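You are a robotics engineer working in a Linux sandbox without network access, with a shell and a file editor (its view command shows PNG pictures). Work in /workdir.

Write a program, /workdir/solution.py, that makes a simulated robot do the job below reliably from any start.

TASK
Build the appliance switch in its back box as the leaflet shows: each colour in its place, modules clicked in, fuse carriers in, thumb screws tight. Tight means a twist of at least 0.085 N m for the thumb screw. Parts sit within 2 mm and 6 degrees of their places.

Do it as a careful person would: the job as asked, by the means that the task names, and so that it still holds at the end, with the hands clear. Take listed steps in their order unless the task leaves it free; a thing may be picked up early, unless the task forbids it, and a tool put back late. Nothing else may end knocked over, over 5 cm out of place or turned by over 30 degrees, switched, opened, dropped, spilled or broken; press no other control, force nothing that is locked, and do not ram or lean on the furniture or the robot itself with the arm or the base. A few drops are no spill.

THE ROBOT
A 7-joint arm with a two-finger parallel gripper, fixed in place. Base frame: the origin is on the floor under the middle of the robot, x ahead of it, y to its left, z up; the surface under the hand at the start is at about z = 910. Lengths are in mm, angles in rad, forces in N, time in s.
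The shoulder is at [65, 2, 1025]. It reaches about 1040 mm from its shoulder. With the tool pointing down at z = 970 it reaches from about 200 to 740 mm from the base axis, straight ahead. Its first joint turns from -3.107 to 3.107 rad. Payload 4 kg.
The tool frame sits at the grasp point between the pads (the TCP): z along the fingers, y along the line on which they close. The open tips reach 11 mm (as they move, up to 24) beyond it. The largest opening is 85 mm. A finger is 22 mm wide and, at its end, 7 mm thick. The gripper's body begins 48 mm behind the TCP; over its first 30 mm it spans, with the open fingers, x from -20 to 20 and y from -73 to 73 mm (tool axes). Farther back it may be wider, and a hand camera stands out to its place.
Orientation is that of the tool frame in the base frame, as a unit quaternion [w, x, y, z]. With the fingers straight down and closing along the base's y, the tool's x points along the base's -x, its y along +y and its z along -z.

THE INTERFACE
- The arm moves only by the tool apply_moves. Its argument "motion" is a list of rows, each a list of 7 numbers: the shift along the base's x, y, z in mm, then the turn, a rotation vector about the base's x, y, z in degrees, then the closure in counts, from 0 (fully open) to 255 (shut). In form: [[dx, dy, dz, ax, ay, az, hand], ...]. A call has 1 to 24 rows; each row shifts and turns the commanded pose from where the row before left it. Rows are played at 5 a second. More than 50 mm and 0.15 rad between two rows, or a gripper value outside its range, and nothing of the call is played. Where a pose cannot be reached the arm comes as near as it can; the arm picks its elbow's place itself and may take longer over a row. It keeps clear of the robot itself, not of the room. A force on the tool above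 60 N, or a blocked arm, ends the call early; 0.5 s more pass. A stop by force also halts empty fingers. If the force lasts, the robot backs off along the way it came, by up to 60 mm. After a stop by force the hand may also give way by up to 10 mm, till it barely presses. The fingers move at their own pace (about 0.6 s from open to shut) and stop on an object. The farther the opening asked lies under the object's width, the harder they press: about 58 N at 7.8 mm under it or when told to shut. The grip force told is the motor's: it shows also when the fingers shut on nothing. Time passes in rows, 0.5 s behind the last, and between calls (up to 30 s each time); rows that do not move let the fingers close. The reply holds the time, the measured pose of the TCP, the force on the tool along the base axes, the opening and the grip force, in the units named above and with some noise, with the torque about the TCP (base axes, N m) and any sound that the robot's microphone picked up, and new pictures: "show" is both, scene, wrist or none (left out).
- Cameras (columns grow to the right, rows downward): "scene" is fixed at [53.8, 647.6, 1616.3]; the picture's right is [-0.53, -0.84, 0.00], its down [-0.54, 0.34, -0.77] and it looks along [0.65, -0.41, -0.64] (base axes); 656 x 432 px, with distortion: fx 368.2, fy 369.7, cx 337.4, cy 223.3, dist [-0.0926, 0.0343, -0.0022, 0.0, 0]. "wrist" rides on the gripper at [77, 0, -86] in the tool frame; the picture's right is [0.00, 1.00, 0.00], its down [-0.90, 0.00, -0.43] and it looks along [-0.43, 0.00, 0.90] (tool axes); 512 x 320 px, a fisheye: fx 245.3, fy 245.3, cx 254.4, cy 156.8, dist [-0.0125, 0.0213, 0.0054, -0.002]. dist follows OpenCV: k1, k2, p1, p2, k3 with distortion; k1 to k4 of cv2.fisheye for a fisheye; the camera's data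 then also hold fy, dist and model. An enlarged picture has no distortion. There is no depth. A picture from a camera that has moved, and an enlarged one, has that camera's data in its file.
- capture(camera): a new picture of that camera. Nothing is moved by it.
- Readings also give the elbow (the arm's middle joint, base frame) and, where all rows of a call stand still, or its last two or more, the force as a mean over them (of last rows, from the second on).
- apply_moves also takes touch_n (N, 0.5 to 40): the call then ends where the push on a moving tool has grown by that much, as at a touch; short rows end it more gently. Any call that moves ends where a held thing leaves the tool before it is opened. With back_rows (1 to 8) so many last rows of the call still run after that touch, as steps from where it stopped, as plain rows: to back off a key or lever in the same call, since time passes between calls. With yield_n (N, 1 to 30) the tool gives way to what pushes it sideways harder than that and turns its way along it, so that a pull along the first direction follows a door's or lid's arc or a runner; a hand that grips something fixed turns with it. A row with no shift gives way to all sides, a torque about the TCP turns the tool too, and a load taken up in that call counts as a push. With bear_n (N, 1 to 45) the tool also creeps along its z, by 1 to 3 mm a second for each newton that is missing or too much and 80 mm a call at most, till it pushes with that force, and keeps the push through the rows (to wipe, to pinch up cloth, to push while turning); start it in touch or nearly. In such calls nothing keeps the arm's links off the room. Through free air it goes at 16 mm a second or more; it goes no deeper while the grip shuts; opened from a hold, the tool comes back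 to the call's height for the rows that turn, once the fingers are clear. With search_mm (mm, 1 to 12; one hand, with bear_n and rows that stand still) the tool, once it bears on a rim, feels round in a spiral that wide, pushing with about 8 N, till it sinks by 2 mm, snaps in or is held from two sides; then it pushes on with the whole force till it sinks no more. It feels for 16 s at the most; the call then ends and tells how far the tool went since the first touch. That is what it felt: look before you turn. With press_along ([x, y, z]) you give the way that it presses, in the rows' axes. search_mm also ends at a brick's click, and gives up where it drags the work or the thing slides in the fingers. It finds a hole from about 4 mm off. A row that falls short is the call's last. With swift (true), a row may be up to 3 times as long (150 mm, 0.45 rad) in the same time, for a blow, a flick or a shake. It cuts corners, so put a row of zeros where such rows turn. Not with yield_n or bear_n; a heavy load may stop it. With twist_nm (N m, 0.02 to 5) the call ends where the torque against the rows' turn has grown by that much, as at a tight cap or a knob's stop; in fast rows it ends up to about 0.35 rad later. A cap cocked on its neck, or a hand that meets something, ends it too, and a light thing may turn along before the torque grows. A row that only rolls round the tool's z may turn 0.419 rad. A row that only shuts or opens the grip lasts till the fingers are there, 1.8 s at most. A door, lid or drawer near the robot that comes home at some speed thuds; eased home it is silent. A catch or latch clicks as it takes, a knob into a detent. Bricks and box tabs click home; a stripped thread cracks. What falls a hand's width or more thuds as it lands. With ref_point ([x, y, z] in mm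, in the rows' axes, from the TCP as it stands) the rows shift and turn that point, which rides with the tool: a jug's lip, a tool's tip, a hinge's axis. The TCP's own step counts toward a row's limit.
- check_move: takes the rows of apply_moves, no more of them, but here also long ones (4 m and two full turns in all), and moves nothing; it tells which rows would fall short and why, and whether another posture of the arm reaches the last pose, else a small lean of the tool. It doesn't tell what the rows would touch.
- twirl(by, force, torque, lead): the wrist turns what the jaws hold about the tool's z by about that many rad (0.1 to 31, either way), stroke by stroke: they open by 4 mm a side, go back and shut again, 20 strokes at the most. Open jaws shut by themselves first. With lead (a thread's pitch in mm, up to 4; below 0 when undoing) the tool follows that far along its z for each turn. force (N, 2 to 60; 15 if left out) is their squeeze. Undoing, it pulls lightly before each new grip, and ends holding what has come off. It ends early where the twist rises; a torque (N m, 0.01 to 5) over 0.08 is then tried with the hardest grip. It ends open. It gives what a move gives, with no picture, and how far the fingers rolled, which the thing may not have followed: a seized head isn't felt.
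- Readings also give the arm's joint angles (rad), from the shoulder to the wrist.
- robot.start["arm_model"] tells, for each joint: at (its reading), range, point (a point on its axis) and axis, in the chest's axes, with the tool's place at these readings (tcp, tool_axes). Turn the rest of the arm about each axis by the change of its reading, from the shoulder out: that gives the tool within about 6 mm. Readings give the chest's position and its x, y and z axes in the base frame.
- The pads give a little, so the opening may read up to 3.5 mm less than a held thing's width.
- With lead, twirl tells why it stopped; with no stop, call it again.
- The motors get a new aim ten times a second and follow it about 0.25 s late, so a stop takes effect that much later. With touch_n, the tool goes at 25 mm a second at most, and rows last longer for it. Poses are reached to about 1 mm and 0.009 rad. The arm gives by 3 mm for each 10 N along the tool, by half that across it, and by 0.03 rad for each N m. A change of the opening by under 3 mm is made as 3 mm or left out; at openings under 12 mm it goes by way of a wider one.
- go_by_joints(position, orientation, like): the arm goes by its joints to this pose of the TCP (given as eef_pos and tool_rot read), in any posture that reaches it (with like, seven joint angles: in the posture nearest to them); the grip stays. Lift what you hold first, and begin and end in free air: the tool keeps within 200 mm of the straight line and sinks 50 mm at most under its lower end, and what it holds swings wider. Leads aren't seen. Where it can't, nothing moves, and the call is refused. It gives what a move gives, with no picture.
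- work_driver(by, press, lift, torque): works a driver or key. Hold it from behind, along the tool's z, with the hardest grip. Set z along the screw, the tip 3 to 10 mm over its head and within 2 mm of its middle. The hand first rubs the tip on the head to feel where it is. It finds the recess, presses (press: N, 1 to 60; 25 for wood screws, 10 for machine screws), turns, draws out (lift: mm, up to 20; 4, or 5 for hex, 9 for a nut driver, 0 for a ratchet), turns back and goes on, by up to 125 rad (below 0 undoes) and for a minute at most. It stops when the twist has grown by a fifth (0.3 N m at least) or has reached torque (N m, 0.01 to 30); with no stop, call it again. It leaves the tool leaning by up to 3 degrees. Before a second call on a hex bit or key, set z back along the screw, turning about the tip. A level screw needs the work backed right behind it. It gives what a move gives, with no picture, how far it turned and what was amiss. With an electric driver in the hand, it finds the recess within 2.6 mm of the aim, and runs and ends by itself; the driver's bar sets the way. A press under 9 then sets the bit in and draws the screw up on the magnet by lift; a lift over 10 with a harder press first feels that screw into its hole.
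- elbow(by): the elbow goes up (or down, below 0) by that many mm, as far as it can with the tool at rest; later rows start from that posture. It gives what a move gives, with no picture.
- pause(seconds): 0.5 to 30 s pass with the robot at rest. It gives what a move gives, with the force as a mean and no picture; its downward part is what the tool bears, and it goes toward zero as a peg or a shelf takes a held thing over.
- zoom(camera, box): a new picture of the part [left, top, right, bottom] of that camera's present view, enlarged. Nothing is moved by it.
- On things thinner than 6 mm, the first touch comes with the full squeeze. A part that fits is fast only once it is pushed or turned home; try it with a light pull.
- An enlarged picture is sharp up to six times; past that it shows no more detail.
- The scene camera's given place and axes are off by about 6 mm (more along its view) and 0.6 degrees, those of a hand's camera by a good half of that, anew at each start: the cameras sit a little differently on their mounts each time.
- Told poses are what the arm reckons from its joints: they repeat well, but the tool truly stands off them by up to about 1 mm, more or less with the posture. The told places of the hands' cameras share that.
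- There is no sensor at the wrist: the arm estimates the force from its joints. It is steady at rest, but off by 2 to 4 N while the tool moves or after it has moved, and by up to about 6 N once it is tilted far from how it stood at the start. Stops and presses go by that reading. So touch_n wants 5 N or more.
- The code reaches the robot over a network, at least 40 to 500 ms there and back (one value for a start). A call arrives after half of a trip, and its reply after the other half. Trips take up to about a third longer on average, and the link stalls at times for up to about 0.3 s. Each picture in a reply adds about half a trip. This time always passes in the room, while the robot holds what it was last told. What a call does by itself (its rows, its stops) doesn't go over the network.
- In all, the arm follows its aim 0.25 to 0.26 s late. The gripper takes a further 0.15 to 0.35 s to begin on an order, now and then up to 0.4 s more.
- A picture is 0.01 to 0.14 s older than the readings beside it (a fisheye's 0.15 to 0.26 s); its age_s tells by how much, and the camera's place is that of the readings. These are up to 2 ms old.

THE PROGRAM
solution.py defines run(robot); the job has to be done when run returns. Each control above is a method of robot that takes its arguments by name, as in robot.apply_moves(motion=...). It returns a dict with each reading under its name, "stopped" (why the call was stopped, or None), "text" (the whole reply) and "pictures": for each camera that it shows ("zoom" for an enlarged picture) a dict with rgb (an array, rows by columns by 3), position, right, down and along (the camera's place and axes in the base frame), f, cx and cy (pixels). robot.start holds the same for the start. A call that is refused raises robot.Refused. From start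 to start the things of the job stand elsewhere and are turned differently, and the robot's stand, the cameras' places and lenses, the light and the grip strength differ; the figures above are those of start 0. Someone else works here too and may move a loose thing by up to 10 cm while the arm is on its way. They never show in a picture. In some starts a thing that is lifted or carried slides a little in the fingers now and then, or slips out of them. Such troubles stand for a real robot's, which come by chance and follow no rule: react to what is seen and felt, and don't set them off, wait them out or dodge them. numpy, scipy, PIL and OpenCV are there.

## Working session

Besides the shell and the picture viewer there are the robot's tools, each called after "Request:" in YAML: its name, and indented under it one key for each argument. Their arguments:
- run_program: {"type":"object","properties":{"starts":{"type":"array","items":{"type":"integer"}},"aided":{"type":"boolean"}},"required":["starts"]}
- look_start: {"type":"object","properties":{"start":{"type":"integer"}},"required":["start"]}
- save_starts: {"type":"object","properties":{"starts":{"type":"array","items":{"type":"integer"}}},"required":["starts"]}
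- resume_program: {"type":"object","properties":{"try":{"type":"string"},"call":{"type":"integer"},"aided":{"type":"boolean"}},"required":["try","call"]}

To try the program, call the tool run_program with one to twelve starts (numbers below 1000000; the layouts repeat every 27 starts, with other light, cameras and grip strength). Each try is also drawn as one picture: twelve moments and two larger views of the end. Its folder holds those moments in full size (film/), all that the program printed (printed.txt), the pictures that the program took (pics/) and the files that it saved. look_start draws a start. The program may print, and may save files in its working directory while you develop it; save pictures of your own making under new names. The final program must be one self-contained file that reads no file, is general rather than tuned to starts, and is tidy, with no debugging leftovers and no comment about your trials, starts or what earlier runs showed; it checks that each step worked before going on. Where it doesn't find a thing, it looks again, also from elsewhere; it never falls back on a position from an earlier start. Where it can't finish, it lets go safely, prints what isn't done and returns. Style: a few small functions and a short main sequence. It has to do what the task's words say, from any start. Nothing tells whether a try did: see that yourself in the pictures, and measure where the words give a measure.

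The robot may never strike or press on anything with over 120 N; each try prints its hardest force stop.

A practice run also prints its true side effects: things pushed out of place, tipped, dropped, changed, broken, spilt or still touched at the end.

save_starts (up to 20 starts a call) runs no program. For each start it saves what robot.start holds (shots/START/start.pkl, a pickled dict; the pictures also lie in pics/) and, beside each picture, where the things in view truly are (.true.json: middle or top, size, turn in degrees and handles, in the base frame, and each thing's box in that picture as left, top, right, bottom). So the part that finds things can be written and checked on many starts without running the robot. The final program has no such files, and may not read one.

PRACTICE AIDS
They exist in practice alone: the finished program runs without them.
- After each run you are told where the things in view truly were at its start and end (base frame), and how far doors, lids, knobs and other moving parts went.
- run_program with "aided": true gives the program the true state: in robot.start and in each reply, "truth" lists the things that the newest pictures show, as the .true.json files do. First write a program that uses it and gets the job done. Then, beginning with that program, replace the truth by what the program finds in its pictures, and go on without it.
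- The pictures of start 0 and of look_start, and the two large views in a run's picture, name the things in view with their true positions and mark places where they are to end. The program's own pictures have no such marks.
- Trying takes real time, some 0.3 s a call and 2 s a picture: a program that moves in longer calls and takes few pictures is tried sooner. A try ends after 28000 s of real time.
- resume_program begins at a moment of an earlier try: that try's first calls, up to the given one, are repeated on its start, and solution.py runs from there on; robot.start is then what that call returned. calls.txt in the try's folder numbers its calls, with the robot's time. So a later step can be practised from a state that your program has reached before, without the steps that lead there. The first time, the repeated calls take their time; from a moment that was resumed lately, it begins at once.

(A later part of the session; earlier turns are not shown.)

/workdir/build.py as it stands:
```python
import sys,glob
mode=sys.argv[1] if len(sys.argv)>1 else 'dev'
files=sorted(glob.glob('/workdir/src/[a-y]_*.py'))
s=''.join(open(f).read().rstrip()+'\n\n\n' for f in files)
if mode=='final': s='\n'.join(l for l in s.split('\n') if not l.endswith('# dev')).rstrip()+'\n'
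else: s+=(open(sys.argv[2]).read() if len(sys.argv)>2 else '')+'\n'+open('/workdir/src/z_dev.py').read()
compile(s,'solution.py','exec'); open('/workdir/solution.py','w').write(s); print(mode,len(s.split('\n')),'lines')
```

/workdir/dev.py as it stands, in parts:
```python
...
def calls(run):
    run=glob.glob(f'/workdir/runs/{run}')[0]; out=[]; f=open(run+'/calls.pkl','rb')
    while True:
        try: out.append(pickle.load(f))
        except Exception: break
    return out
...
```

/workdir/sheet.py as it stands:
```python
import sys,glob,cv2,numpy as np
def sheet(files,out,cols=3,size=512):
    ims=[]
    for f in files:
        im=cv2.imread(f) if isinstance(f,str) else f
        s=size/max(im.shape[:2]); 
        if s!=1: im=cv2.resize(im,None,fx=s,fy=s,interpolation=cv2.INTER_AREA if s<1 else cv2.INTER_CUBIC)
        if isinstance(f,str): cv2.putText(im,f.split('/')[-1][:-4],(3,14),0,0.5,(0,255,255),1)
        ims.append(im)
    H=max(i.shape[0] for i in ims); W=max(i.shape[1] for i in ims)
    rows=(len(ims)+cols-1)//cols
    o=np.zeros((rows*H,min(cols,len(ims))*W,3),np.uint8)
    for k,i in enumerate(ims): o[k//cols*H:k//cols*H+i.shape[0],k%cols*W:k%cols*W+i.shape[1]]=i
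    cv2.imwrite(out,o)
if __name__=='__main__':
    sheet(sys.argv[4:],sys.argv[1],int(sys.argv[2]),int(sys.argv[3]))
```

View /workdir/v/a.png

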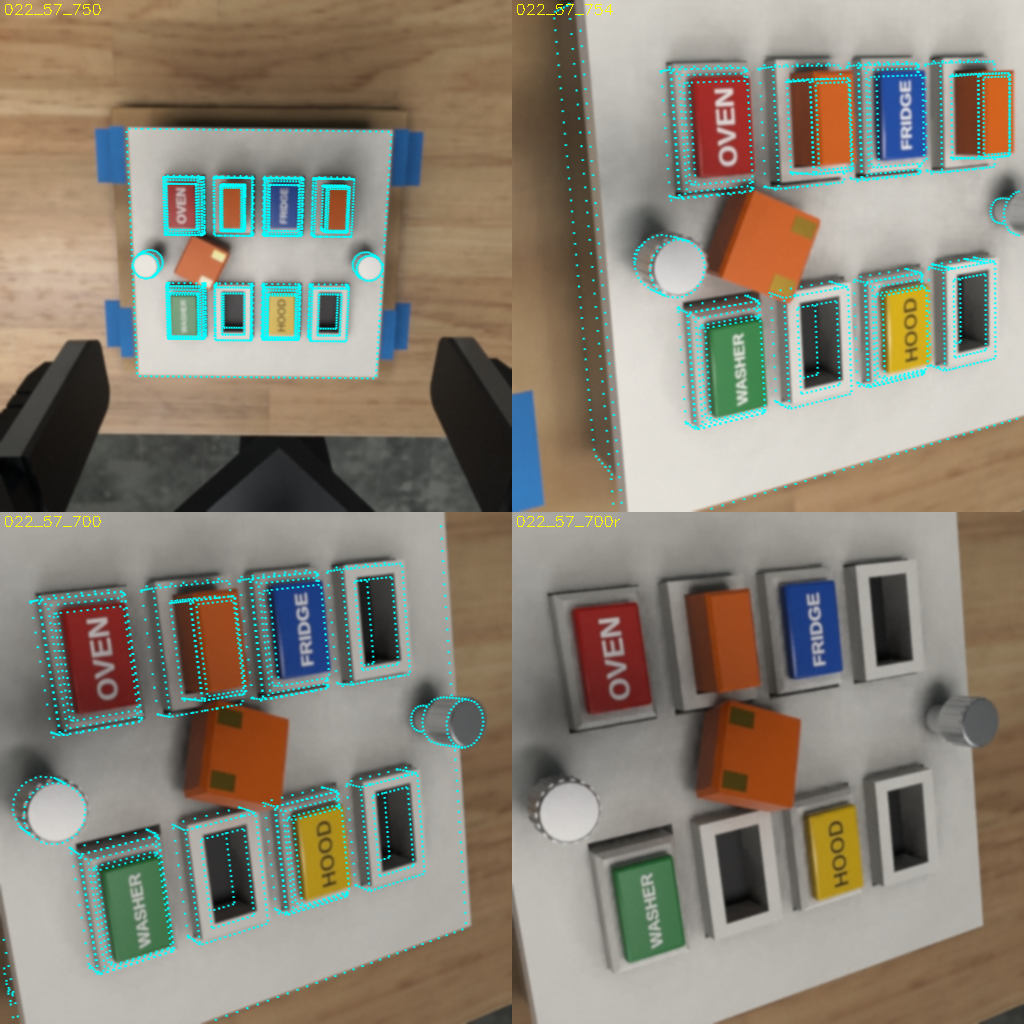

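```bash
cd /workdir && python3 build.py dev && rm -rf old/src_023 && cp -r src old/src_023 && python3 oracle.py 3
```

```text
dev 1743 lines
3 None hops 35 sim 825 cpu 26
```

Request:
run_program:
  starts: [81,82,83,84,85,86,87,88,89,90,91,93]
  aided: true

```text
start 81: the program ran to its end; ended at 1821 s after 620 calls; force stops 0; side effects: none; picture: runs/023_start81/film.png
truly, at the start (base frame, mm): grid frame middle [455.0, -44.0, 914.0], turned 7.0 degrees; grid frame middle [606.0, 0.0, 914.0], turned -119.0 degrees; fuse carrier middle [507.0, 324.0, 922.0], turned -101.0 degrees; fuse carrier middle [562.0, 427.0, 922.0], turned -71.0 degrees; fuse carrier middle [498.0, 414.0, 922.0], turned 50.0 degrees; fuse carrier middle [604.0, 470.0, 922.0], turned 12.0 degrees; face plate middle [443.0, -185.0, 936.0], turned -90.0 degrees; red switch module middle [395.0, 443.0, 923.0], turned -43.0 degrees; fuse module middle [360.0, 71.0, 923.0], turned -37.0 degrees; blue switch module middle [596.0, 355.0, 923.0], turned 116.0 degrees; fuse module middle [564.0, 233.0, 923.0], turned -36.0 degrees; green switch module middle [464.0, 480.0, 923.0], turned 85.0 degrees; fuse module middle [588.0, 121.0, 923.0], turned -173.0 degrees; yellow switch module middle [407.0, 345.0, 923.0], turned -31.0 degrees; fuse module middle [442.0, 240.0, 923.0], turned 148.0 degrees; thumb screw middle [490.0, -75.0, 917.0], turned -83.0 degrees
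truly, at the end (base frame, mm): fuse carrier middle [510.0, 113.0, 974.0], turned -90.0 degrees; fuse carrier middle [449.0, 113.0, 974.0], turned -90.0 degrees; fuse carrier middle [511.0, 57.0, 974.0], turned 90.0 degrees; fuse carrier middle [448.0, 57.0, 974.0], turned 90.0 degrees; face plate middle [478.0, 99.0, 964.0], turned -90.0 degrees; red switch module middle [510.0, 142.0, 958.0], turned -90.0 degrees; fuse module middle [510.0, 58.0, 956.0], turned -90.0 degrees; blue switch module middle [510.0, 86.0, 958.0], turned -90.0 degrees; fuse module middle [448.0, 58.0, 956.0], turned -90.0 degrees; green switch module middle [448.0, 142.0, 958.0], turned -90.0 degrees; fuse module middle [510.0, 114.0, 956.0], turned -90.0 degrees; yellow switch module middle [448.0, 86.0, 958.0], turned -90.0 degrees; fuse module middle [448.0, 114.0, 956.0], turned -90.0 degrees; thumb screw middle [478.0, 160.0, 970.0], turned 104.0 degrees; thumb screw middle [478.0, 39.0, 970.0], turned 99.0 degrees; leaflet middle [788.0, 59.0, 1043.0], turned -90.0 degrees

start 82: the program ran to its end; ended at 1558 s after 590 calls; force stops 0; side effects: none; picture: runs/023_start82/film.png
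truly, at the start (base frame, mm): grid frame middle [547.0, -57.0, 914.0], turned 24.0 degrees; grid frame middle [701.0, -36.0, 914.0], turned 176.0 degrees; fuse carrier middle [716.0, 416.0, 922.0], turned 138.0 degrees; fuse carrier middle [690.0, 30.0, 922.0], turned -150.0 degrees; fuse carrier middle [479.0, 241.0, 922.0], turned -145.0 degrees; fuse carrier middle [757.0, 244.0, 922.0], turned -50.0 degrees; face plate middle [543.0, -185.0, 936.0], turned -90.0 degrees; red switch module middle [686.0, 208.0, 923.0], turned 85.0 degrees; fuse module middle [591.0, 215.0, 923.0], turned -97.0 degrees; blue switch module middle [589.0, 382.0, 923.0], turned -78.0 degrees; fuse module middle [695.0, 136.0, 923.0], turned 149.0 degrees; green switch module middle [622.0, 286.0, 923.0], turned 176.0 degrees; fuse module middle [728.0, 358.0, 923.0], turned 52.0 degrees; yellow switch module middle [497.0, 491.0, 923.0], turned 91.0 degrees; fuse module middle [627.0, 458.0, 923.0], turned 93.0 degrees; thumb screw middle [699.0, -257.0, 917.0], turned -141.0 degrees
truly, at the end (base frame, mm): fuse carrier middle [548.0, 113.0, 974.0], turned 90.0 degrees; fuse carrier middle [610.0, 114.0, 974.0], turned -90.0 degrees; fuse carrier middle [547.0, 58.0, 974.0], turned -90.0 degrees; fuse carrier middle [609.0, 57.0, 974.0], turned -90.0 degrees; face plate middle [579.0, 99.0, 964.0], turned -90.0 degrees; red switch module middle [610.0, 142.0, 958.0], turned -90.0 degrees; fuse module middle [610.0, 58.0, 956.0], turned -90.0 degrees; blue switch module middle [610.0, 86.0, 958.0], turned -90.0 degrees; fuse module middle [610.0, 114.0, 956.0], turned -90.0 degrees; green switch module middle [548.0, 142.0, 958.0], turned -90.0 degrees; fuse module middle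 [548.0, 114.0, 956.0], turned -90.0 degrees; yellow switch module middle [548.0, 86.0, 958.0], turned -90.0 degrees; fuse module middle [548.0, 58.0, 956.0], turned -90.0 degrees; thumb screw middle [578.0, 39.0, 970.0], turned -139.0 degrees; thumb screw middle [578.0, 160.0, 970.0], turned 100.0 degrees; leaflet middle [908.0, 191.0, 1043.0], turned -87.0 degrees

start 83: the program ran to its end; ended at 1593 s after 596 calls; force stops 0; side effects: none; picture: runs/023_start83/film.png
truly, at the start (base frame, mm): grid frame middle [500.0, 11.0, 914.0], turned 4.0 degrees; grid frame middle [673.0, -40.0, 914.0], turned 16.0 degrees; fuse carrier middle [412.0, 157.0, 922.0], turned 146.0 degrees; fuse carrier middle [407.0, 357.0, 922.0], turned -146.0 degrees; fuse carrier middle [448.0, 462.0, 922.0], turned 90.0 degrees; fuse carrier middle [640.0, 128.0, 922.0], turned -110.0 degrees; face plate middle [493.0, -135.0, 936.0], turned -90.0 degrees; red switch module middle [603.0, 509.0, 923.0], turned -80.0 degrees; fuse module middle [669.0, 336.0, 923.0], turned 106.0 degrees; blue switch module middle [425.0, 258.0, 923.0], turned 44.0 degrees; fuse module middle [645.0, 242.0, 923.0], turned -121.0 degrees; green switch module middle [511.0, 491.0, 923.0], turned 60.0 degrees; fuse module middle [518.0, 415.0, 923.0], turned -75.0 degrees; yellow switch module middle [521.0, 323.0, 923.0], turned -152.0 degrees; fuse module middle [596.0, 325.0, 923.0], turned 15.0 degrees; thumb screw middle [397.0, -105.0, 917.0], turned 95.0 degrees
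truly, at the end (base frame, mm): fuse carrier middle [498.0, 108.0, 974.0], turned 90.0 degrees; fuse carrier middle [560.0, 108.0, 974.0], turned -90.0 degrees; fuse carrier middle [498.0, 164.0, 974.0], turned 90.0 degrees; fuse carrier middle [561.0, 164.0, 974.0], turned -90.0 degrees; face plate middle [529.0, 150.0, 964.0], turned -90.0 degrees; red switch module middle [560.0, 192.0, 958.0], turned -90.0 degrees; fuse module middle [498.0, 164.0, 956.0], turned -90.0 degrees; blue switch module middle [560.0, 136.0, 958.0], turned -90.0 degrees; fuse module middle [560.0, 164.0, 956.0], turned -90.0 degrees; green switch module middle [498.0, 192.0, 958.0], turned -90.0 degrees; fuse module middle [498.0, 108.0, 956.0], turned -90.0 degrees; yellow switch module middle [498.0, 136.0, 958.0], turned -91.0 degrees; fuse module middle [560.0, 108.0, 956.0], turned -90.0 degrees; thumb screw middle [528.0, 89.0, 970.0], turned -102.0 degrees; thumb screw middle [528.0, 210.0, 970.0], turned 99.0 degrees; leaflet middle [838.0, 272.0, 1043.0], turned -90.0 degrees

start 84: the program ran to its end; ended at 1706 s after 597 calls; force stops 0; side effects: none; picture: runs/023_start84/film.png
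truly, at the start (base frame, mm): grid frame middle [381.0, -683.0, 914.0], turned -80.0 degrees; grid frame middle [240.0, -394.0, 914.0], turned -22.0 degrees; fuse carrier middle [403.0, -420.0, 922.0], turned -23.0 degrees; fuse carrier middle [603.0, -272.0, 922.0], turned -7.0 degrees; fuse carrier middle [470.0, -131.0, 922.0], turned -22.0 degrees; fuse carrier middle [521.0, -115.0, 922.0], turned -137.0 degrees; face plate middle [147.0, -479.0, 936.0], turned -135.0 degrees; red switch module middle [539.0, -317.0, 923.0], turned -160.0 degrees; fuse module middle [605.0, -99.0, 923.0], turned -127.0 degrees; blue switch module middle [477.0, -446.0, 923.0], turned 69.0 degrees; fuse module middle [654.0, -152.0, 923.0], turned 136.0 degrees; green switch module middle [498.0, -32.0, 923.0], turned -34.0 degrees; fuse module middle [759.0, -170.0, 923.0], turned -103.0 degrees; yellow switch module middle [407.0, -162.0, 923.0], turned 178.0 degrees; fuse module middle [583.0, 10.0, 923.0], turned 63.0 degrees; thumb screw middle [333.0, -450.0, 917.0], turned 103.0 degrees
truly, at the end (base frame, mm): fuse carrier middle [405.0, -315.0, 974.0], turned 45.0 degrees; fuse carrier middle [322.0, -311.0, 974.0], turned 46.0 degrees; fuse carrier middle [367.0, -355.0, 974.0], turned 45.0 degrees; fuse carrier middle [361.0, -271.0, 974.0], turned -134.0 degrees; face plate middle [374.0, -302.0, 964.0], turned -134.0 degrees; red switch module middle [425.0, -295.0, 958.0], turned -135.0 degrees; fuse module middle [406.0, -315.0, 956.0], turned -135.0 degrees; blue switch module middle [386.0, -335.0, 958.0], turned -135.0 degrees; fuse module middle [366.0, -355.0, 956.0], turned -135.0 degrees; green switch module middle [381.0, -251.0, 958.0], turned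 -135.0 degrees; fuse module middle [323.0, -311.0, 956.0], turned -135.0 degrees; yellow switch module middle [342.0, -291.0, 958.0], turned -135.0 degrees; fuse module middle [362.0, -271.0, 956.0], turned -134.0 degrees; thumb screw middle [416.0, -260.0, 970.0], turned 50.0 degrees; thumb screw middle [331.0, -345.0, 970.0], turned -173.0 degrees; leaflet middle [640.0, -528.0, 1043.0], turned -134.0 degrees

start 85: the program ran to its end; ended at 1593 s after 586 calls; force stops 0; side effects: none; picture: runs/023_start85/film.png
truly, at the start (base frame, mm): grid frame middle [464.0, 19.0, 914.0], turned 8.0 degrees; grid frame middle [623.0, 15.0, 914.0], turned 12.0 degrees; fuse carrier middle [557.0, 444.0, 922.0], turned -43.0 degrees; fuse carrier middle [679.0, 317.0, 922.0], turned 159.0 degrees; fuse carrier middle [615.0, 423.0, 922.0], turned -136.0 degrees; fuse carrier middle [769.0, 480.0, 922.0], turned -10.0 degrees; face plate middle [493.0, -135.0, 936.0], turned -90.0 degrees; red switch module middle [420.0, 387.0, 923.0], turned 156.0 degrees; fuse module middle [643.0, 160.0, 923.0], turned -132.0 degrees; blue switch module middle [567.0, 501.0, 923.0], turned 63.0 degrees; fuse module middle [657.0, 235.0, 923.0], turned 75.0 degrees; green switch module middle [606.0, 303.0, 923.0], turned -128.0 degrees; fuse module middle [414.0, 316.0, 923.0], turned 58.0 degrees; yellow switch module middle [513.0, 315.0, 923.0], turned 21.0 degrees; fuse module middle [673.0, 389.0, 923.0], turned 62.0 degrees; thumb screw middle [651.0, -126.0, 917.0], turned -34.0 degrees
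truly, at the end (base frame, mm): fuse carrier middle [498.0, 163.0, 974.0], turned -90.0 degrees; fuse carrier middle [560.0, 163.0, 974.0], turned 90.0 degrees; fuse carrier middle [560.0, 108.0, 974.0], turned -90.0 degrees; fuse carrier middle [498.0, 108.0, 974.0], turned 91.0 degrees; face plate middle [528.0, 150.0, 964.0], turned -90.0 degrees; red switch module middle [560.0, 192.0, 958.0], turned -90.0 degrees; fuse module middle [560.0, 164.0, 956.0], turned -90.0 degrees; blue switch module middle [560.0, 136.0, 958.0], turned -90.0 degrees; fuse module middle [560.0, 108.0, 956.0], turned -90.0 degrees; green switch module middle [498.0, 192.0, 958.0], turned -90.0 degrees; fuse module middle [498.0, 164.0, 956.0], turned -90.0 degrees; yellow switch module middle [498.0, 136.0, 958.0], turned -90.0 degrees; fuse module middle [498.0, 108.0, 956.0], turned -90.0 degrees; thumb screw middle [528.0, 89.0, 970.0], turned -114.0 degrees; thumb screw middle [528.0, 210.0, 970.0], turned 108.0 degrees; leaflet middle [865.0, 132.0, 1043.0], turned -90.0 degrees

start 86: the program ran to its end; ended at 1444 s after 575 calls; force stops 0; side effects: none; picture: runs/023_start86/film.png
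truly, at the start (base frame, mm): grid frame middle [629.0, -133.0, 914.0], turned -10.0 degrees; grid frame middle [802.0, -222.0, 914.0], turned 173.0 degrees; fuse carrier middle [748.0, 139.0, 922.0], turned -45.0 degrees; fuse carrier middle [470.0, 301.0, 922.0], turned 106.0 degrees; fuse carrier middle [483.0, 342.0, 922.0], turned 51.0 degrees; fuse carrier middle [550.0, 133.0, 922.0], turned -25.0 degrees; face plate middle [543.0, -285.0, 936.0], turned -90.0 degrees; red switch module middle [456.0, -123.0, 923.0], turned 8.0 degrees; fuse module middle [716.0, -26.0, 923.0], turned 43.0 degrees; blue switch module middle [657.0, 131.0, 923.0], turned 12.0 degrees; fuse module middle [565.0, 349.0, 923.0], turned -122.0 degrees; green switch module middle [727.0, 291.0, 923.0], turned 88.0 degrees; fuse module middle [818.0, 320.0, 923.0], turned 138.0 degrees; yellow switch module middle [634.0, 328.0, 923.0], turned -27.0 degrees; fuse module middle [638.0, 210.0, 923.0], turned 112.0 degrees; thumb screw middle [732.0, -90.0, 917.0], turned 21.0 degrees
truly, at the end (base frame, mm): fuse carrier middle [609.0, -42.0, 974.0], turned -90.0 degrees; fuse carrier middle [547.0, 14.0, 974.0], turned 90.0 degrees; fuse carrier middle [548.0, -41.0, 974.0], turned 89.0 degrees; fuse carrier middle [610.0, 14.0, 974.0], turned -91.0 degrees; face plate middle [578.0, -1.0, 964.0], turned -90.0 degrees; red switch module middle [610.0, 42.0, 958.0], turned -90.0 degrees; fuse module middle [610.0, 14.0, 956.0], turned -90.0 degrees; blue switch module middle [610.0, -14.0, 958.0], turned -90.0 degrees; fuse module middle [548.0, 14.0, 956.0], turned -90.0 degrees; green switch module middle [547.0, 42.0, 958.0], turned -91.0 degrees; fuse module middle [548.0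, -42.0, 956.0], turned -91.0 degrees; yellow switch module middle [548.0, -14.0, 958.0], turned -90.0 degrees; fuse module middle [610.0, -42.0, 956.0], turned -90.0 degrees; thumb screw middle [578.0, 60.0, 970.0], turned 72.0 degrees; thumb screw middle [578.0, -60.0, 970.0], turned -121.0 degrees; leaflet middle [896.0, 51.0, 1043.0], turned -91.0 degrees

start 87: the program ran to its end; ended at 1573 s after 567 calls; force stops 0; side effects: none; picture: runs/023_start87/film.png
truly, at the start (base frame, mm): grid frame middle [516.0, -240.0, 914.0], turned 29.0 degrees; grid frame middle [729.0, -161.0, 914.0], turned -104.0 degrees; fuse carrier middle [461.0, -123.0, 922.0], turned -5.0 degrees; fuse carrier middle [523.0, 69.0, 922.0], turned 151.0 degrees; fuse carrier middle [519.0, 120.0, 922.0], turned 11.0 degrees; fuse carrier middle [784.0, 222.0, 922.0], turned -19.0 degrees; face plate middle [543.0, -335.0, 936.0], turned -90.0 degrees; red switch module middle [662.0, 298.0, 923.0], turned 93.0 degrees; fuse module middle [456.0, -26.0, 923.0], turned -59.0 degrees; blue switch module middle [664.0, 199.0, 923.0], turned -19.0 degrees; fuse module middle [644.0, 122.0, 923.0], turned 48.0 degrees; green switch module middle [555.0, 301.0, 923.0], turned -18.0 degrees; fuse module middle [728.0, -44.0, 923.0], turned 62.0 degrees; yellow switch module middle [731.0, 63.0, 923.0], turned -102.0 degrees; fuse module middle [552.0, 197.0, 923.0], turned -90.0 degrees; thumb screw middle [720.0, -293.0, 917.0], turned -35.0 degrees
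truly, at the end (base frame, mm): fuse carrier middle [609.0, -92.0, 974.0], turned -91.0 degrees; fuse carrier middle [548.0, -37.0, 974.0], turned 90.0 degrees; fuse carrier middle [547.0, -92.0, 974.0], turned 89.0 degrees; fuse carrier middle [609.0, -37.0, 974.0], turned -90.0 degrees; face plate middle [578.0, -50.0, 964.0], turned -90.0 degrees; red switch module middle [610.0, -8.0, 958.0], turned -90.0 degrees; fuse module middle [610.0, -92.0, 956.0], turned -90.0 degrees; blue switch module middle [609.0, -64.0, 958.0], turned -91.0 degrees; fuse module middle [548.0, -36.0, 956.0], turned -90.0 degrees; green switch module middle [547.0, -8.0, 958.0], turned -91.0 degrees; fuse module middle [610.0, -36.0, 956.0], turned -90.0 degrees; yellow switch module middle [548.0, -64.0, 958.0], turned -91.0 degrees; fuse module middle [548.0, -92.0, 956.0], turned -91.0 degrees; thumb screw middle [578.0, -111.0, 970.0], turned -143.0 degrees; thumb screw middle [578.0, 10.0, 970.0], turned -44.0 degrees; leaflet middle [914.0, -78.0, 1043.0], turned -92.0 degrees

start 88: the program ran to its end; ended at 1475 s after 537 calls; force stops 0; side effects: none; picture: runs/023_start88/film.png
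truly, at the start (base frame, mm): grid frame middle [439.0, 76.0, 914.0], turned 12.0 degrees; grid frame middle [612.0, -38.0, 914.0], turned 87.0 degrees; fuse carrier middle [385.0, 406.0, 922.0], turned 152.0 degrees; fuse carrier middle [409.0, 549.0, 922.0], turned -59.0 degrees; fuse carrier middle [274.0, 287.0, 922.0], turned 45.0 degrees; fuse carrier middle [465.0, 446.0, 922.0], turned -50.0 degrees; face plate middle [343.0, -35.0, 936.0], turned -90.0 degrees; red switch module middle [286.0, 611.0, 923.0], turned -9.0 degrees; fuse module middle [523.0, 175.0, 923.0], turned 83.0 degrees; blue switch module middle [320.0, 380.0, 923.0], turned -109.0 degrees; fuse module middle [404.0, 610.0, 923.0], turned -155.0 degrees; green switch module middle [325.0, 489.0, 923.0], turned -116.0 degrees; fuse module middle [528.0, 466.0, 923.0], turned -43.0 degrees; yellow switch module middle [508.0, 251.0, 923.0], turned 130.0 degrees; fuse module middle [536.0, 539.0, 923.0], turned 115.0 degrees; thumb screw middle [630.0, 50.0, 917.0], turned -84.0 degrees
truly, at the end (base frame, mm): fuse carrier middle [409.0, 264.0, 974.0], turned 90.0 degrees; fuse carrier middle [348.0, 263.0, 974.0], turned -90.0 degrees; fuse carrier middle [347.0, 208.0, 974.0], turned 90.0 degrees; fuse carrier middle [409.0, 208.0, 974.0], turned -90.0 degrees; face plate middle [379.0, 249.0, 964.0], turned -90.0 degrees; red switch module middle [409.0, 292.0, 958.0], turned -90.0 degrees; fuse module middle [410.0, 264.0, 956.0], turned -90.0 degrees; blue switch module middle [409.0, 236.0, 958.0], turned -90.0 degrees; fuse module middle [348.0, 208.0, 956.0], turned -90.0 degrees; green switch module middle [347.0, 292.0, 958.0], turned -90.0 degrees; fuse module middle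 [410.0, 208.0, 956.0], turned -90.0 degrees; yellow switch module middle [347.0, 236.0, 958.0], turned -90.0 degrees; fuse module middle [347.0, 264.0, 956.0], turned -90.0 degrees; thumb screw middle [378.0, 189.0, 970.0], turned -122.0 degrees; thumb screw middle [378.0, 310.0, 970.0], turned -63.0 degrees; leaflet middle [692.0, 391.0, 1043.0], turned -91.0 degrees

start 89: the program ran to its end; ended at 1532 s after 600 calls; force stops 0; side effects: none; picture: runs/023_start89/film.png
truly, at the start (base frame, mm): grid frame middle [541.0, -165.0, 914.0], turned -22.0 degrees; grid frame middle [713.0, -136.0, 914.0], turned -8.0 degrees; fuse carrier middle [753.0, -55.0, 922.0], turned 9.0 degrees; fuse carrier middle [505.0, 309.0, 922.0], turned -2.0 degrees; fuse carrier middle [682.0, 191.0, 922.0], turned -72.0 degrees; fuse carrier middle [605.0, 154.0, 922.0], turned 101.0 degrees; face plate middle [543.0, -285.0, 936.0], turned -90.0 degrees; red switch module middle [740.0, 30.0, 923.0], turned 106.0 degrees; fuse module middle [770.0, 284.0, 923.0], turned 163.0 degrees; blue switch module middle [562.0, 216.0, 923.0], turned 48.0 degrees; fuse module middle [622.0, 316.0, 923.0], turned 154.0 degrees; green switch module middle [636.0, 246.0, 923.0], turned 164.0 degrees; fuse module middle [479.0, 381.0, 923.0], turned -122.0 degrees; yellow switch module middle [478.0, 206.0, 923.0], turned 40.0 degrees; fuse module middle [557.0, 362.0, 923.0], turned 101.0 degrees; thumb screw middle [660.0, -132.0, 922.0], turned 74.0 degrees
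truly, at the end (base frame, mm): fuse carrier middle [610.0, -42.0, 974.0], turned 90.0 degrees; fuse carrier middle [548.0, -42.0, 974.0], turned 90.0 degrees; fuse carrier middle [548.0, 13.0, 974.0], turned -90.0 degrees; fuse carrier middle [609.0, 13.0, 974.0], turned 90.0 degrees; face plate middle [578.0, 0.0, 964.0], turned -90.0 degrees; red switch module middle [609.0, 42.0, 958.0], turned -90.0 degrees; fuse module middle [610.0, -42.0, 956.0], turned -90.0 degrees; blue switch module middle [610.0, -14.0, 958.0], turned -90.0 degrees; fuse module middle [610.0, 14.0, 956.0], turned -90.0 degrees; green switch module middle [547.0, 42.0, 958.0], turned -90.0 degrees; fuse module middle [548.0, -42.0, 956.0], turned -90.0 degrees; yellow switch module middle [548.0, -14.0, 958.0], turned -90.0 degrees; fuse module middle [548.0, 14.0, 956.0], turned -90.0 degrees; thumb screw middle [578.0, 61.0, 970.0], turned 85.0 degrees; thumb screw middle [578.0, -61.0, 970.0], turned -120.0 degrees; leaflet middle [914.0, -39.0, 1043.0], turned -85.0 degrees

start 90: the program ran to its end; ended at 1626 s after 607 calls; force stops 0; side effects: none; picture: runs/023_start90/film.png
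truly, at the start (base frame, mm): grid frame middle [668.0, -149.0, 914.0], turned 6.0 degrees; grid frame middle [781.0, -288.0, 914.0], turned 76.0 degrees; fuse carrier middle [605.0, 281.0, 922.0], turned 72.0 degrees; fuse carrier middle [494.0, 113.0, 922.0], turned -72.0 degrees; fuse carrier middle [615.0, 107.0, 922.0], turned -94.0 degrees; fuse carrier middle [560.0, 298.0, 922.0], turned -110.0 degrees; face plate middle [543.0, -285.0, 936.0], turned -90.0 degrees; red switch module middle [651.0, 336.0, 923.0], turned 34.0 degrees; fuse module middle [672.0, 162.0, 923.0], turned -68.0 degrees; blue switch module middle [758.0, 320.0, 923.0], turned -119.0 degrees; fuse module middle [560.0, 170.0, 923.0], turned -3.0 degrees; green switch module middle [748.0, 227.0, 923.0], turned -137.0 degrees; fuse module middle [484.0, 189.0, 923.0], turned -81.0 degrees; yellow switch module middle [753.0, 72.0, 923.0], turned 15.0 degrees; fuse module middle [491.0, 289.0, 923.0], turned -114.0 degrees; thumb screw middle [706.0, -59.0, 917.0], turned -54.0 degrees
truly, at the end (base frame, mm): fuse carrier middle [547.0, 13.0, 974.0], turned 90.0 degrees; fuse carrier middle [609.0, -42.0, 974.0], turned -90.0 degrees; fuse carrier middle [609.0, 14.0, 974.0], turned -90.0 degrees; fuse carrier middle [547.0, -42.0, 974.0], turned -90.0 degrees; face plate middle [578.0, 0.0, 964.0], turned -90.0 degrees; red switch module middle [610.0, 42.0, 958.0], turned -90.0 degrees; fuse module middle [610.0, 14.0, 956.0], turned -90.0 degrees; blue switch module middle [610.0, -14.0, 958.0], turned -90.0 degrees; fuse module middle [610.0, -42.0, 956.0], turned -90.0 degrees; green switch module middle [547.0, 42.0, 958.0], turned -90.0 degrees; fuse module middle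 [548.0, 14.0, 956.0], turned -90.0 degrees; yellow switch module middle [547.0, -14.0, 958.0], turned -90.0 degrees; fuse module middle [548.0, -42.0, 956.0], turned -91.0 degrees; thumb screw middle [578.0, 60.0, 970.0], turned 102.0 degrees; thumb screw middle [578.0, -61.0, 970.0], turned -140.0 degrees; leaflet middle [906.0, 55.0, 1043.0], turned -89.0 degrees

start 91: the program ran to its end; ended at 1731 s after 665 calls; force stops 0; side effects: none; picture: runs/023_start91/film.png
truly, at the start (base frame, mm): grid frame middle [764.0, 341.0, 914.0], turned 140.0 degrees; grid frame middle [550.0, 283.0, 914.0], turned 36.0 degrees; fuse carrier middle [161.0, 650.0, 922.0], turned -126.0 degrees; fuse carrier middle [286.0, 580.0, 922.0], turned -91.0 degrees; fuse carrier middle [119.0, 481.0, 922.0], turned -125.0 degrees; fuse carrier middle [254.0, 469.0, 922.0], turned 67.0 degrees; face plate middle [550.0, 76.0, 936.0], turned -45.0 degrees; red switch module middle [260.0, 366.0, 923.0], turned -61.0 degrees; fuse module middle [256.0, 262.0, 923.0], turned -127.0 degrees; blue switch module middle [319.0, 189.0, 923.0], turned 170.0 degrees; fuse module middle [69.0, 535.0, 923.0], turned 10.0 degrees; green switch module middle [224.0, 518.0, 923.0], turned 147.0 degrees; fuse module middle [203.0, 614.0, 923.0], turned -170.0 degrees; yellow switch module middle [253.0, 676.0, 923.0], turned -49.0 degrees; fuse module middle [432.0, 474.0, 923.0], turned 127.0 degrees; thumb screw middle [561.0, 236.0, 917.0], turned -82.0 degrees
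truly, at the end (base frame, mm): fuse carrier middle [381.0, 252.0, 974.0], turned -45.0 degrees; fuse carrier middle [425.0, 295.0, 974.0], turned -45.0 degrees; fuse carrier middle [342.0, 291.0, 974.0], turned -45.0 degrees; fuse carrier middle [385.0, 335.0, 974.0], turned 134.0 degrees; face plate middle [373.0, 303.0, 964.0], turned -45.0 degrees; red switch module middle [366.0, 355.0, 958.0], turned -45.0 degrees; fuse module middle [386.0, 335.0, 956.0], turned -45.0 degrees; blue switch module middle [406.0, 315.0, 958.0], turned -46.0 degrees; fuse module middle [382.0, 252.0, 956.0], turned -45.0 degrees; green switch module middle [322.0, 311.0, 958.0], turned -45.0 degrees; fuse module middle [342.0, 291.0, 956.0], turned -45.0 degrees; yellow switch module middle [362.0, 271.0, 958.0], turned -45.0 degrees; fuse module middle [426.0, 296.0, 956.0], turned -45.0 degrees; thumb screw middle [416.0, 260.0, 970.0], turned 59.0 degrees; thumb screw middle [331.0, 345.0, 970.0], turned 122.0 degrees; leaflet middle [531.0, 593.0, 1043.0], turned -49.0 degrees

start 93: the program ran to its end; ended at 1626 s after 616 calls; force stops 0; side effects: none; picture: runs/023_start93/film.png
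truly, at the start (base frame, mm): grid frame middle [459.0, -59.0, 914.0], turned -177.0 degrees; grid frame middle [725.0, -155.0, 914.0], turned -42.0 degrees; fuse carrier middle [735.0, 75.0, 922.0], turned 148.0 degrees; fuse carrier middle [423.0, 289.0, 922.0], turned 3.0 degrees; fuse carrier middle [606.0, 289.0, 922.0], turned 158.0 degrees; fuse carrier middle [638.0, 204.0, 922.0], turned 119.0 degrees; face plate middle [493.0, -185.0, 936.0], turned -90.0 degrees; red switch module middle [691.0, 138.0, 923.0], turned 16.0 degrees; fuse module middle [669.0, 356.0, 923.0], turned 171.0 degrees; blue switch module middle [461.0, 225.0, 923.0], turned -167.0 degrees; fuse module middle [511.0, 421.0, 923.0], turned -136.0 degrees; green switch module middle [487.0, 528.0, 923.0], turned -79.0 degrees; fuse module middle [473.0, 305.0, 923.0], turned 134.0 degrees; yellow switch module middle [625.0, 452.0, 923.0], turned 41.0 degrees; fuse module middle [696.0, 256.0, 923.0], turned 156.0 degrees; thumb screw middle [602.0, -254.0, 917.0], turned 114.0 degrees
truly, at the end (base frame, mm): fuse carrier middle [560.0, 58.0, 974.0], turned 89.0 degrees; fuse carrier middle [498.0, 114.0, 974.0], turned 90.0 degrees; fuse carrier middle [499.0, 59.0, 974.0], turned 90.0 degrees; fuse carrier middle [559.0, 114.0, 974.0], turned 90.0 degrees; face plate middle [529.0, 99.0, 964.0], turned -90.0 degrees; red switch module middle [559.0, 142.0, 958.0], turned -90.0 degrees; fuse module middle [498.0, 114.0, 956.0], turned -90.0 degrees; blue switch module middle [559.0, 86.0, 958.0], turned -90.0 degrees; fuse module middle [498.0, 58.0, 956.0], turned -90.0 degrees; green switch module middle [498.0, 142.0, 958.0], turned -90.0 degrees; fuse module middle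 [560.0, 58.0, 956.0], turned -90.0 degrees; yellow switch module middle [498.0, 86.0, 958.0], turned -90.0 degrees; fuse module middle [559.0, 114.0, 956.0], turned -90.0 degrees; thumb screw middle [528.0, 39.0, 970.0], turned -131.0 degrees; thumb screw middle [528.0, 160.0, 970.0], turned 96.0 degrees; leaflet middle [872.0, 145.0, 1043.0], turned -88.0 degrees
```

```bash
cd /workdir; for s in 81 82 83 84 85 86 87 88 89 90 91 93; do echo "== $s $(cat runs/023_start$s/printed.txt | tail -2 | cut -c1-150)"; grep -E "TROUBLE|\] (  fallen|nudge|searched)" runs/023_start$s/log.txt | cut -c1-170 | head -14; done; cat > /tmp/endc.py <<'EOF'
from dev import *
for R in sorted(glob.glob('/workdir/runs/'+sys.argv[1]+'_*')):
    R=os.path.basename(R); C=calls(R); T=[r['truth'] for _,_,_,r in C if r.get('truth')][-1]
    tw=[(r['stopped'] or '')[:90] for _,n,_,r in C if n=='twirl']
    print(R[-2:],'tilts',[(t['name'][:6],round(t['tilt'])) for t in T if t.get('tilt',0)>1.5],'n',len(T),'twirls',len(tw))
print([r['text'] for _,n,_,r in C if n=='twirl'][-1][:900])
print([t for t in T if 'screw' in t['name']])
EOF
./rx /tmp/endc.py 023
```

```text
== 81 
[133 340s] TROUBLE the move was stopped: stopped in row 6: the held thing left the tool; the commanded pose is now the measured one 
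[149 383s] TROUBLE the move was stopped: stopped in row 10: the held thing left the tool; the commanded pose is now the measured one 
[472 1306s] TROUBLE the move was stopped: stopped in row 12: the held thing left the tool; the commanded pose is now the measured one 
== 82 
[92 210s] searched -0.37 [ 0.77 -0.49  0.37  0.82  1.98 -0.14]
== 83 
== 84 
== 85 
== 86 
== 87 
== 88 
[70 185s] searched -1.16 [ 0.79  0.04  1.48 -1.11  5.68  0.26]
== 89 
== 90 
== 91 
[290 626s] TROUBLE the fuse module could not be gripped 
[293 629s] TROUBLE the fuse module is not where it was 
[498 1200s] TROUBLE the thumb screw does not stand in its hole 
[505 1208s]   fallen thumb screw [107.5 -36.4   6.6] up [-0.3 -1.  -0. ] m 0.00 s 0.00  | thumb  err [-0.6  0.1 -0.1]
[505 1208s] nudge thumb screw [107.5 -36.4   6.6] up [ 0.  1. -0.] m 0.00 s 0.00  | thumb  err [-0.6  0.1 -0.1] [23.08 86.99 -0.  ] 35.55 15.26
[510 1244s] TROUBLE the thumb screw lay where it could not be gripped 
[517 1253s]   fallen thumb screw [119.   12.7   6.5] up [1.  0.1 0. ] m 0.00 s 0.00  | thumb  err [ 0.2 -0.4 -0.3]
== 93 
81 tilts [] n 16 twirls 10
82 tilts [] n 16 twirls 10
83 tilts [] n 16 twirls 10
84 tilts [] n 16 twirls 10
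85 tilts [] n 16 twirls 10
86 tilts [] n 16 twirls 10
87 tilts [] n 16 twirls 10
88 tilts [] n 16 twirls 10
89 tilts [] n 16 twirls 10
90 tilts [] n 16 twirls 10
91 tilts [] n 16 twirls 10
93 tilts [] n 16 twirls 10
t: 1479.0
eef_pos: [527.6, 39.6, 1004.5]
tool_rot: [-0.002, 0.991, -0.137, 0.002]
wrist_force: [1.5, 0.2, -1.1]
mean force: [1.53, 0.17, -1.11]
moment: [-0.08, 0.38, 0.03]
opening: 21.5
grip_force: 0.0
joint angles: [0.229, 0.412, 0.222, 1.477, -0.096, 1.258, -0.272]
elbow: [226.9, 32.9, 1409.9]
chest position: [0.0, -0.0, 1024.8]
chest axes: [[1.0, 0.0, 0.0], [0.0, 1.0, 0.0], [0.0, 0.0, 1.0]]
fingers rolled: 0.017
strokes: 2
stopped: the twist at the wrist rose to the torque asked for
[{'name': 'thumb screw', 'centre': [528.0, 39.0, 970.0], 'size': [14.0, 14.0, 35.0], 'yaw': -131.0, 'tilt': 0, 'foot_top_z': [953.0, 988.0]}]
```

View /workdir/runs/023_start91/film.png

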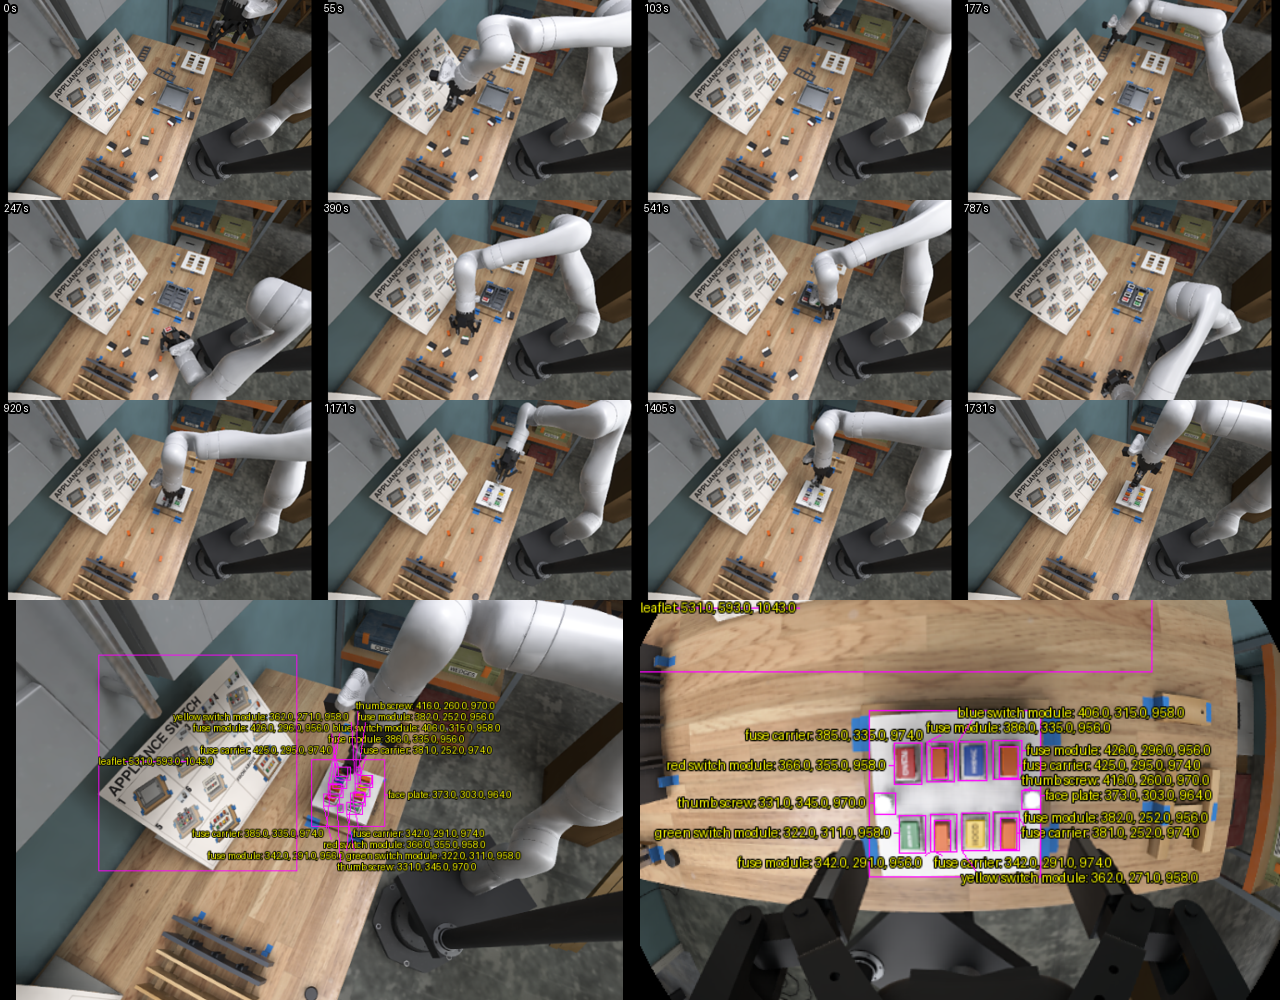

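```bash
cd /workdir && awk -F'[][ ]' '$2>=470 && $2<=499' runs/023_start91/log.txt | cut -c1-250; echo; awk -F'[][ ]' '$2>=282 && $2<=297' runs/023_start91/log.txt | grep -v "\]    \." | cut -c1-200
```

```text
[470 1154s]    . ('apply_moves', {}, 3) [571.5, 225.4, 964.5] F [-1.1, 1.6, 2.0] op 27.2 q3 -0.38 
[471 1156s]    . ('apply_moves', {'touch_n': 7}, 2) [571.2, 254.1, 936.0] F [-1.4, 1.7, 1.1] op 27.2 q3 -0.37 
[471 1156s] take thumb screw 14 left 1.08 [-0.01 -0.33  1.03  0.17 -0.08 -0.1 ]
[472 1158s]    . ('apply_moves', {}, 1) [571.2, 254.1, 936.1] F [-1.0, 2.0, 1.1] op 13.9 q3 -0.37 
[473 1159s]    . ('apply_moves', {}, 5) [572.0, 253.2, 982.1] F [-0.2, 2.5, -2.2] op 13.9 q3 -0.37 
[474 1164s]    . ('apply_moves', {}, 22) [426.1, 245.2, 1025.7] F [1.6, 1.7, -1.4] op 13.9 q3 0.16 
[475 1164s] in hand [ 0.4  -0.1   0.12] [-0.02 -0.22  0.02] 0.82
[475 1164s] host [-0.82 -0.61 -0.18 -0.   -0.    0.26] 0.74
[476 1165s]    . ('apply_moves', {}, 1) [426.1, 245.2, 1025.7] F [1.6, 1.7, -1.3] op 13.9 q3 0.16 
[477 1166s]    . ('apply_moves', {}, 1) [426.0, 246.4, 1018.6] F [1.0, 0.8, 1.1] op 13.9 q3 0.16 
[478 1168s]    . ('apply_moves', {'touch_n': 6}, 2) [425.8, 246.4, 1006.3] F [-0.5, 0.0, 1.3] op 13.9 q3 0.16 
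[478 1168s] touch 15.69 [-11.6    0.5  -10.6    0.14   0.21   0.02]
[479 1169s]    . ('apply_moves', {'bear_n': 6, 'press_along': [0, 0, -1]}, 5) [425.8, 246.2, 1006.2] F [-0.5, 0.1, 5.3] op 13.9 q3 0.15 
[479 1169s] bore 15.59
[480 1170s]    . ('apply_moves', {}, 1) [425.6, 245.9, 1013.6] F [-0.6, 1.1, -2.6] op 13.9 q3 0.16 
[481 1171s]    . ('apply_moves', {}, 1) [429.0, 246.5, 1016.2] F [0.3, 0.9, -2.4] op 13.9 q3 0.16 
[482 1172s]    . ('apply_moves', {'touch_n': 6}, 2) [428.2, 246.0, 1005.6] F [-1.0, 0.2, -0.5] op 13.9 q3 0.15 
[482 1172s] touch 14.99 [ -9.89  -1.23 -11.3   -0.04   0.14  -0.01]
[483 1174s]    . ('apply_moves', {'bear_n': 6, 'press_along': [0, 0, -1]}, 5) [428.2, 245.5, 998.4] F [-1.8, 0.1, 1.2] op 13.9 q3 0.15 
[483 1174s] bore 7.79
[484 1175s]    . ('apply_moves', {'bear_n': 2, 'press_along': [0, 0, -1]}, 5) [428.2, 245.7, 998.2] F [-2.8, -1.5, 1.5] op 13.9 q3 0.15 
[484 1175s] off middle [-1.82  0.59  7.4 ]
[485 1176s]    . ('apply_moves', {}, 1) [428.3, 245.7, 998.1] F [-1.3, 0.8, 1.2] op 25.7 q3 0.15 
[486 1178s]    . ('apply_moves', {}, 4) [452.6, 211.6, 1040.9] F [-1.2, 2.6, -2.3] op 25.7 q3 0.17 
[487 1182s]    . ('apply_moves', {}, 16) [416.1, 260.5, 1045.9] F [-0.1, 1.9, -0.9] op 0.0 q3 -0.09 
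[488 1184s]    . ('apply_moves', {'touch_n': 6}, 2) [416.4, 261.2, 1019.2] F [1.1, 0.9, 2.0] op 0.0 q3 -0.09 
[488 1184s] screw felt 7.3
[489 1184s]    . ('apply_moves', {}, 1) [416.3, 260.9, 1031.0] F [0.8, 1.9, -0.6] op 0.0 q3 -0.09 
[490 1187s]    . ('apply_moves', {}, 12) [416.8, 259.3, 1028.3] F [-0.4, 2.1, 0.8] op 36.0 q3 0.21 
[491 1189s]    . ('apply_moves', {'touch_n': 7}, 2) [416.2, 259.4, 1006.4] F [-0.8, 0.7, -1.1] op 36.0 q3 0.21 
[492 1191s]    . ('apply_moves', {}, 1) [415.9, 259.9, 1006.4] F [-1.0, 0.6, -0.7] op 13.9 q3 0.21 
[492 1191s] screw gripped 13.9 [ 0.33  0.1  -0.02  0.06  0.1   0.  ]
[493 1192s]    . ('apply_moves', {}, 1) [415.8, 259.7, 1006.9] F [-0.8, 2.7, -0.3] op 35.5 q3 0.21 
[494 1195s]    . ('apply_moves', {}, 12) [415.7, 259.5, 1028.7] F [0.4, 3.2, -1.0] op 35.5 q3 -0.1 
[495 1196s]    . ('apply_moves', {'touch_n': 7}, 2) [416.0, 259.9, 1005.8] F [-0.2, 2.1, 1.5] op 35.5 q3 -0.1 
[496 1197s]    . ('apply_moves', {}, 1) [415.9, 259.9, 1005.9] F [-0.2, 2.2, 1.6] op 7.7 q3 -0.1 
[496 1197s] screw gripped 7.7 [-0.1   0.33  0.48  0.08  0.14  0.09]
[497 1199s]    . ('apply_moves', {}, 1) [415.9, 259.9, 1005.9] F [-0.2, 2.2, 1.6] op 36.4 q3 -0.1 
[498 1200s]    . ('apply_moves', {}, 4) [416.2, 260.0, 1066.6] F [0.3, 2.1, -2.7] op 36.4 q3 -0.1 
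[498 1200s] TROUBLE the thumb screw does not stand in its hole 
[499 1201s]    . ('apply_moves', {}, 1) [416.2, 259.7, 1066.1] F [0.2, 2.1, -2.7] op 36.4 q3 -0.1 

[283 612s] stands fuse module [-0.18  0.94  0.34 -0.47  0.29 -0.47] 0.78
[283 612s] plan fuse module [(0, 42, 1.4), (115, 42, 1.7), (115, 1, 1.2), (1, 1, 2.3)] 180
[285 618s]   seen fuse module [-80.  163.1  12.1] up [1.  0.  0.1] m 0.44 s 0.83 (0.0, 192) | fuse m err [ 0.4  0.7 -0.7]
[287 622s] take fuse module 42 left 0.76 [-0.49  0.53  0.23  0.08 -0.01 -0.13]
[290 626s] TROUBLE the fuse module could not be gripped 
[291 627s] plan fuse module [(0, 42, 1.5), (115, 42, 1.7), (115, 1, 1.2), (1, 1, 2.3)] 178
[293 629s]   gone fuse module [-80.  163.1  12.1] up [1.  0.  0.1] m -0.56 s 0.25 (0.0, 192) | fuse m err [ 37.4 -49.3  -0.7]
[293 629s]   new fuse module [-140.6  171.8   12.3] up [ 1.  -0.   0.1] m 0.50 s 0.72 (0.0, 192) | fuse m err [ 0.9 -0.2 -0.4]
[293 629s] TROUBLE the fuse module is not where it was 
[294 633s] plan fuse module [(0, 42, 1.5), (92, 42, 1.8), (92, 1, 1.2), (1, 1, 2.3)] 193
[296 635s]   seen fuse module [-140.9  171.6   12.2] up [1.  0.  0.1] m 0.48 s 0.85 (0.0, 192) | fuse m err [ 0.6 -0.1 -0.5]
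```

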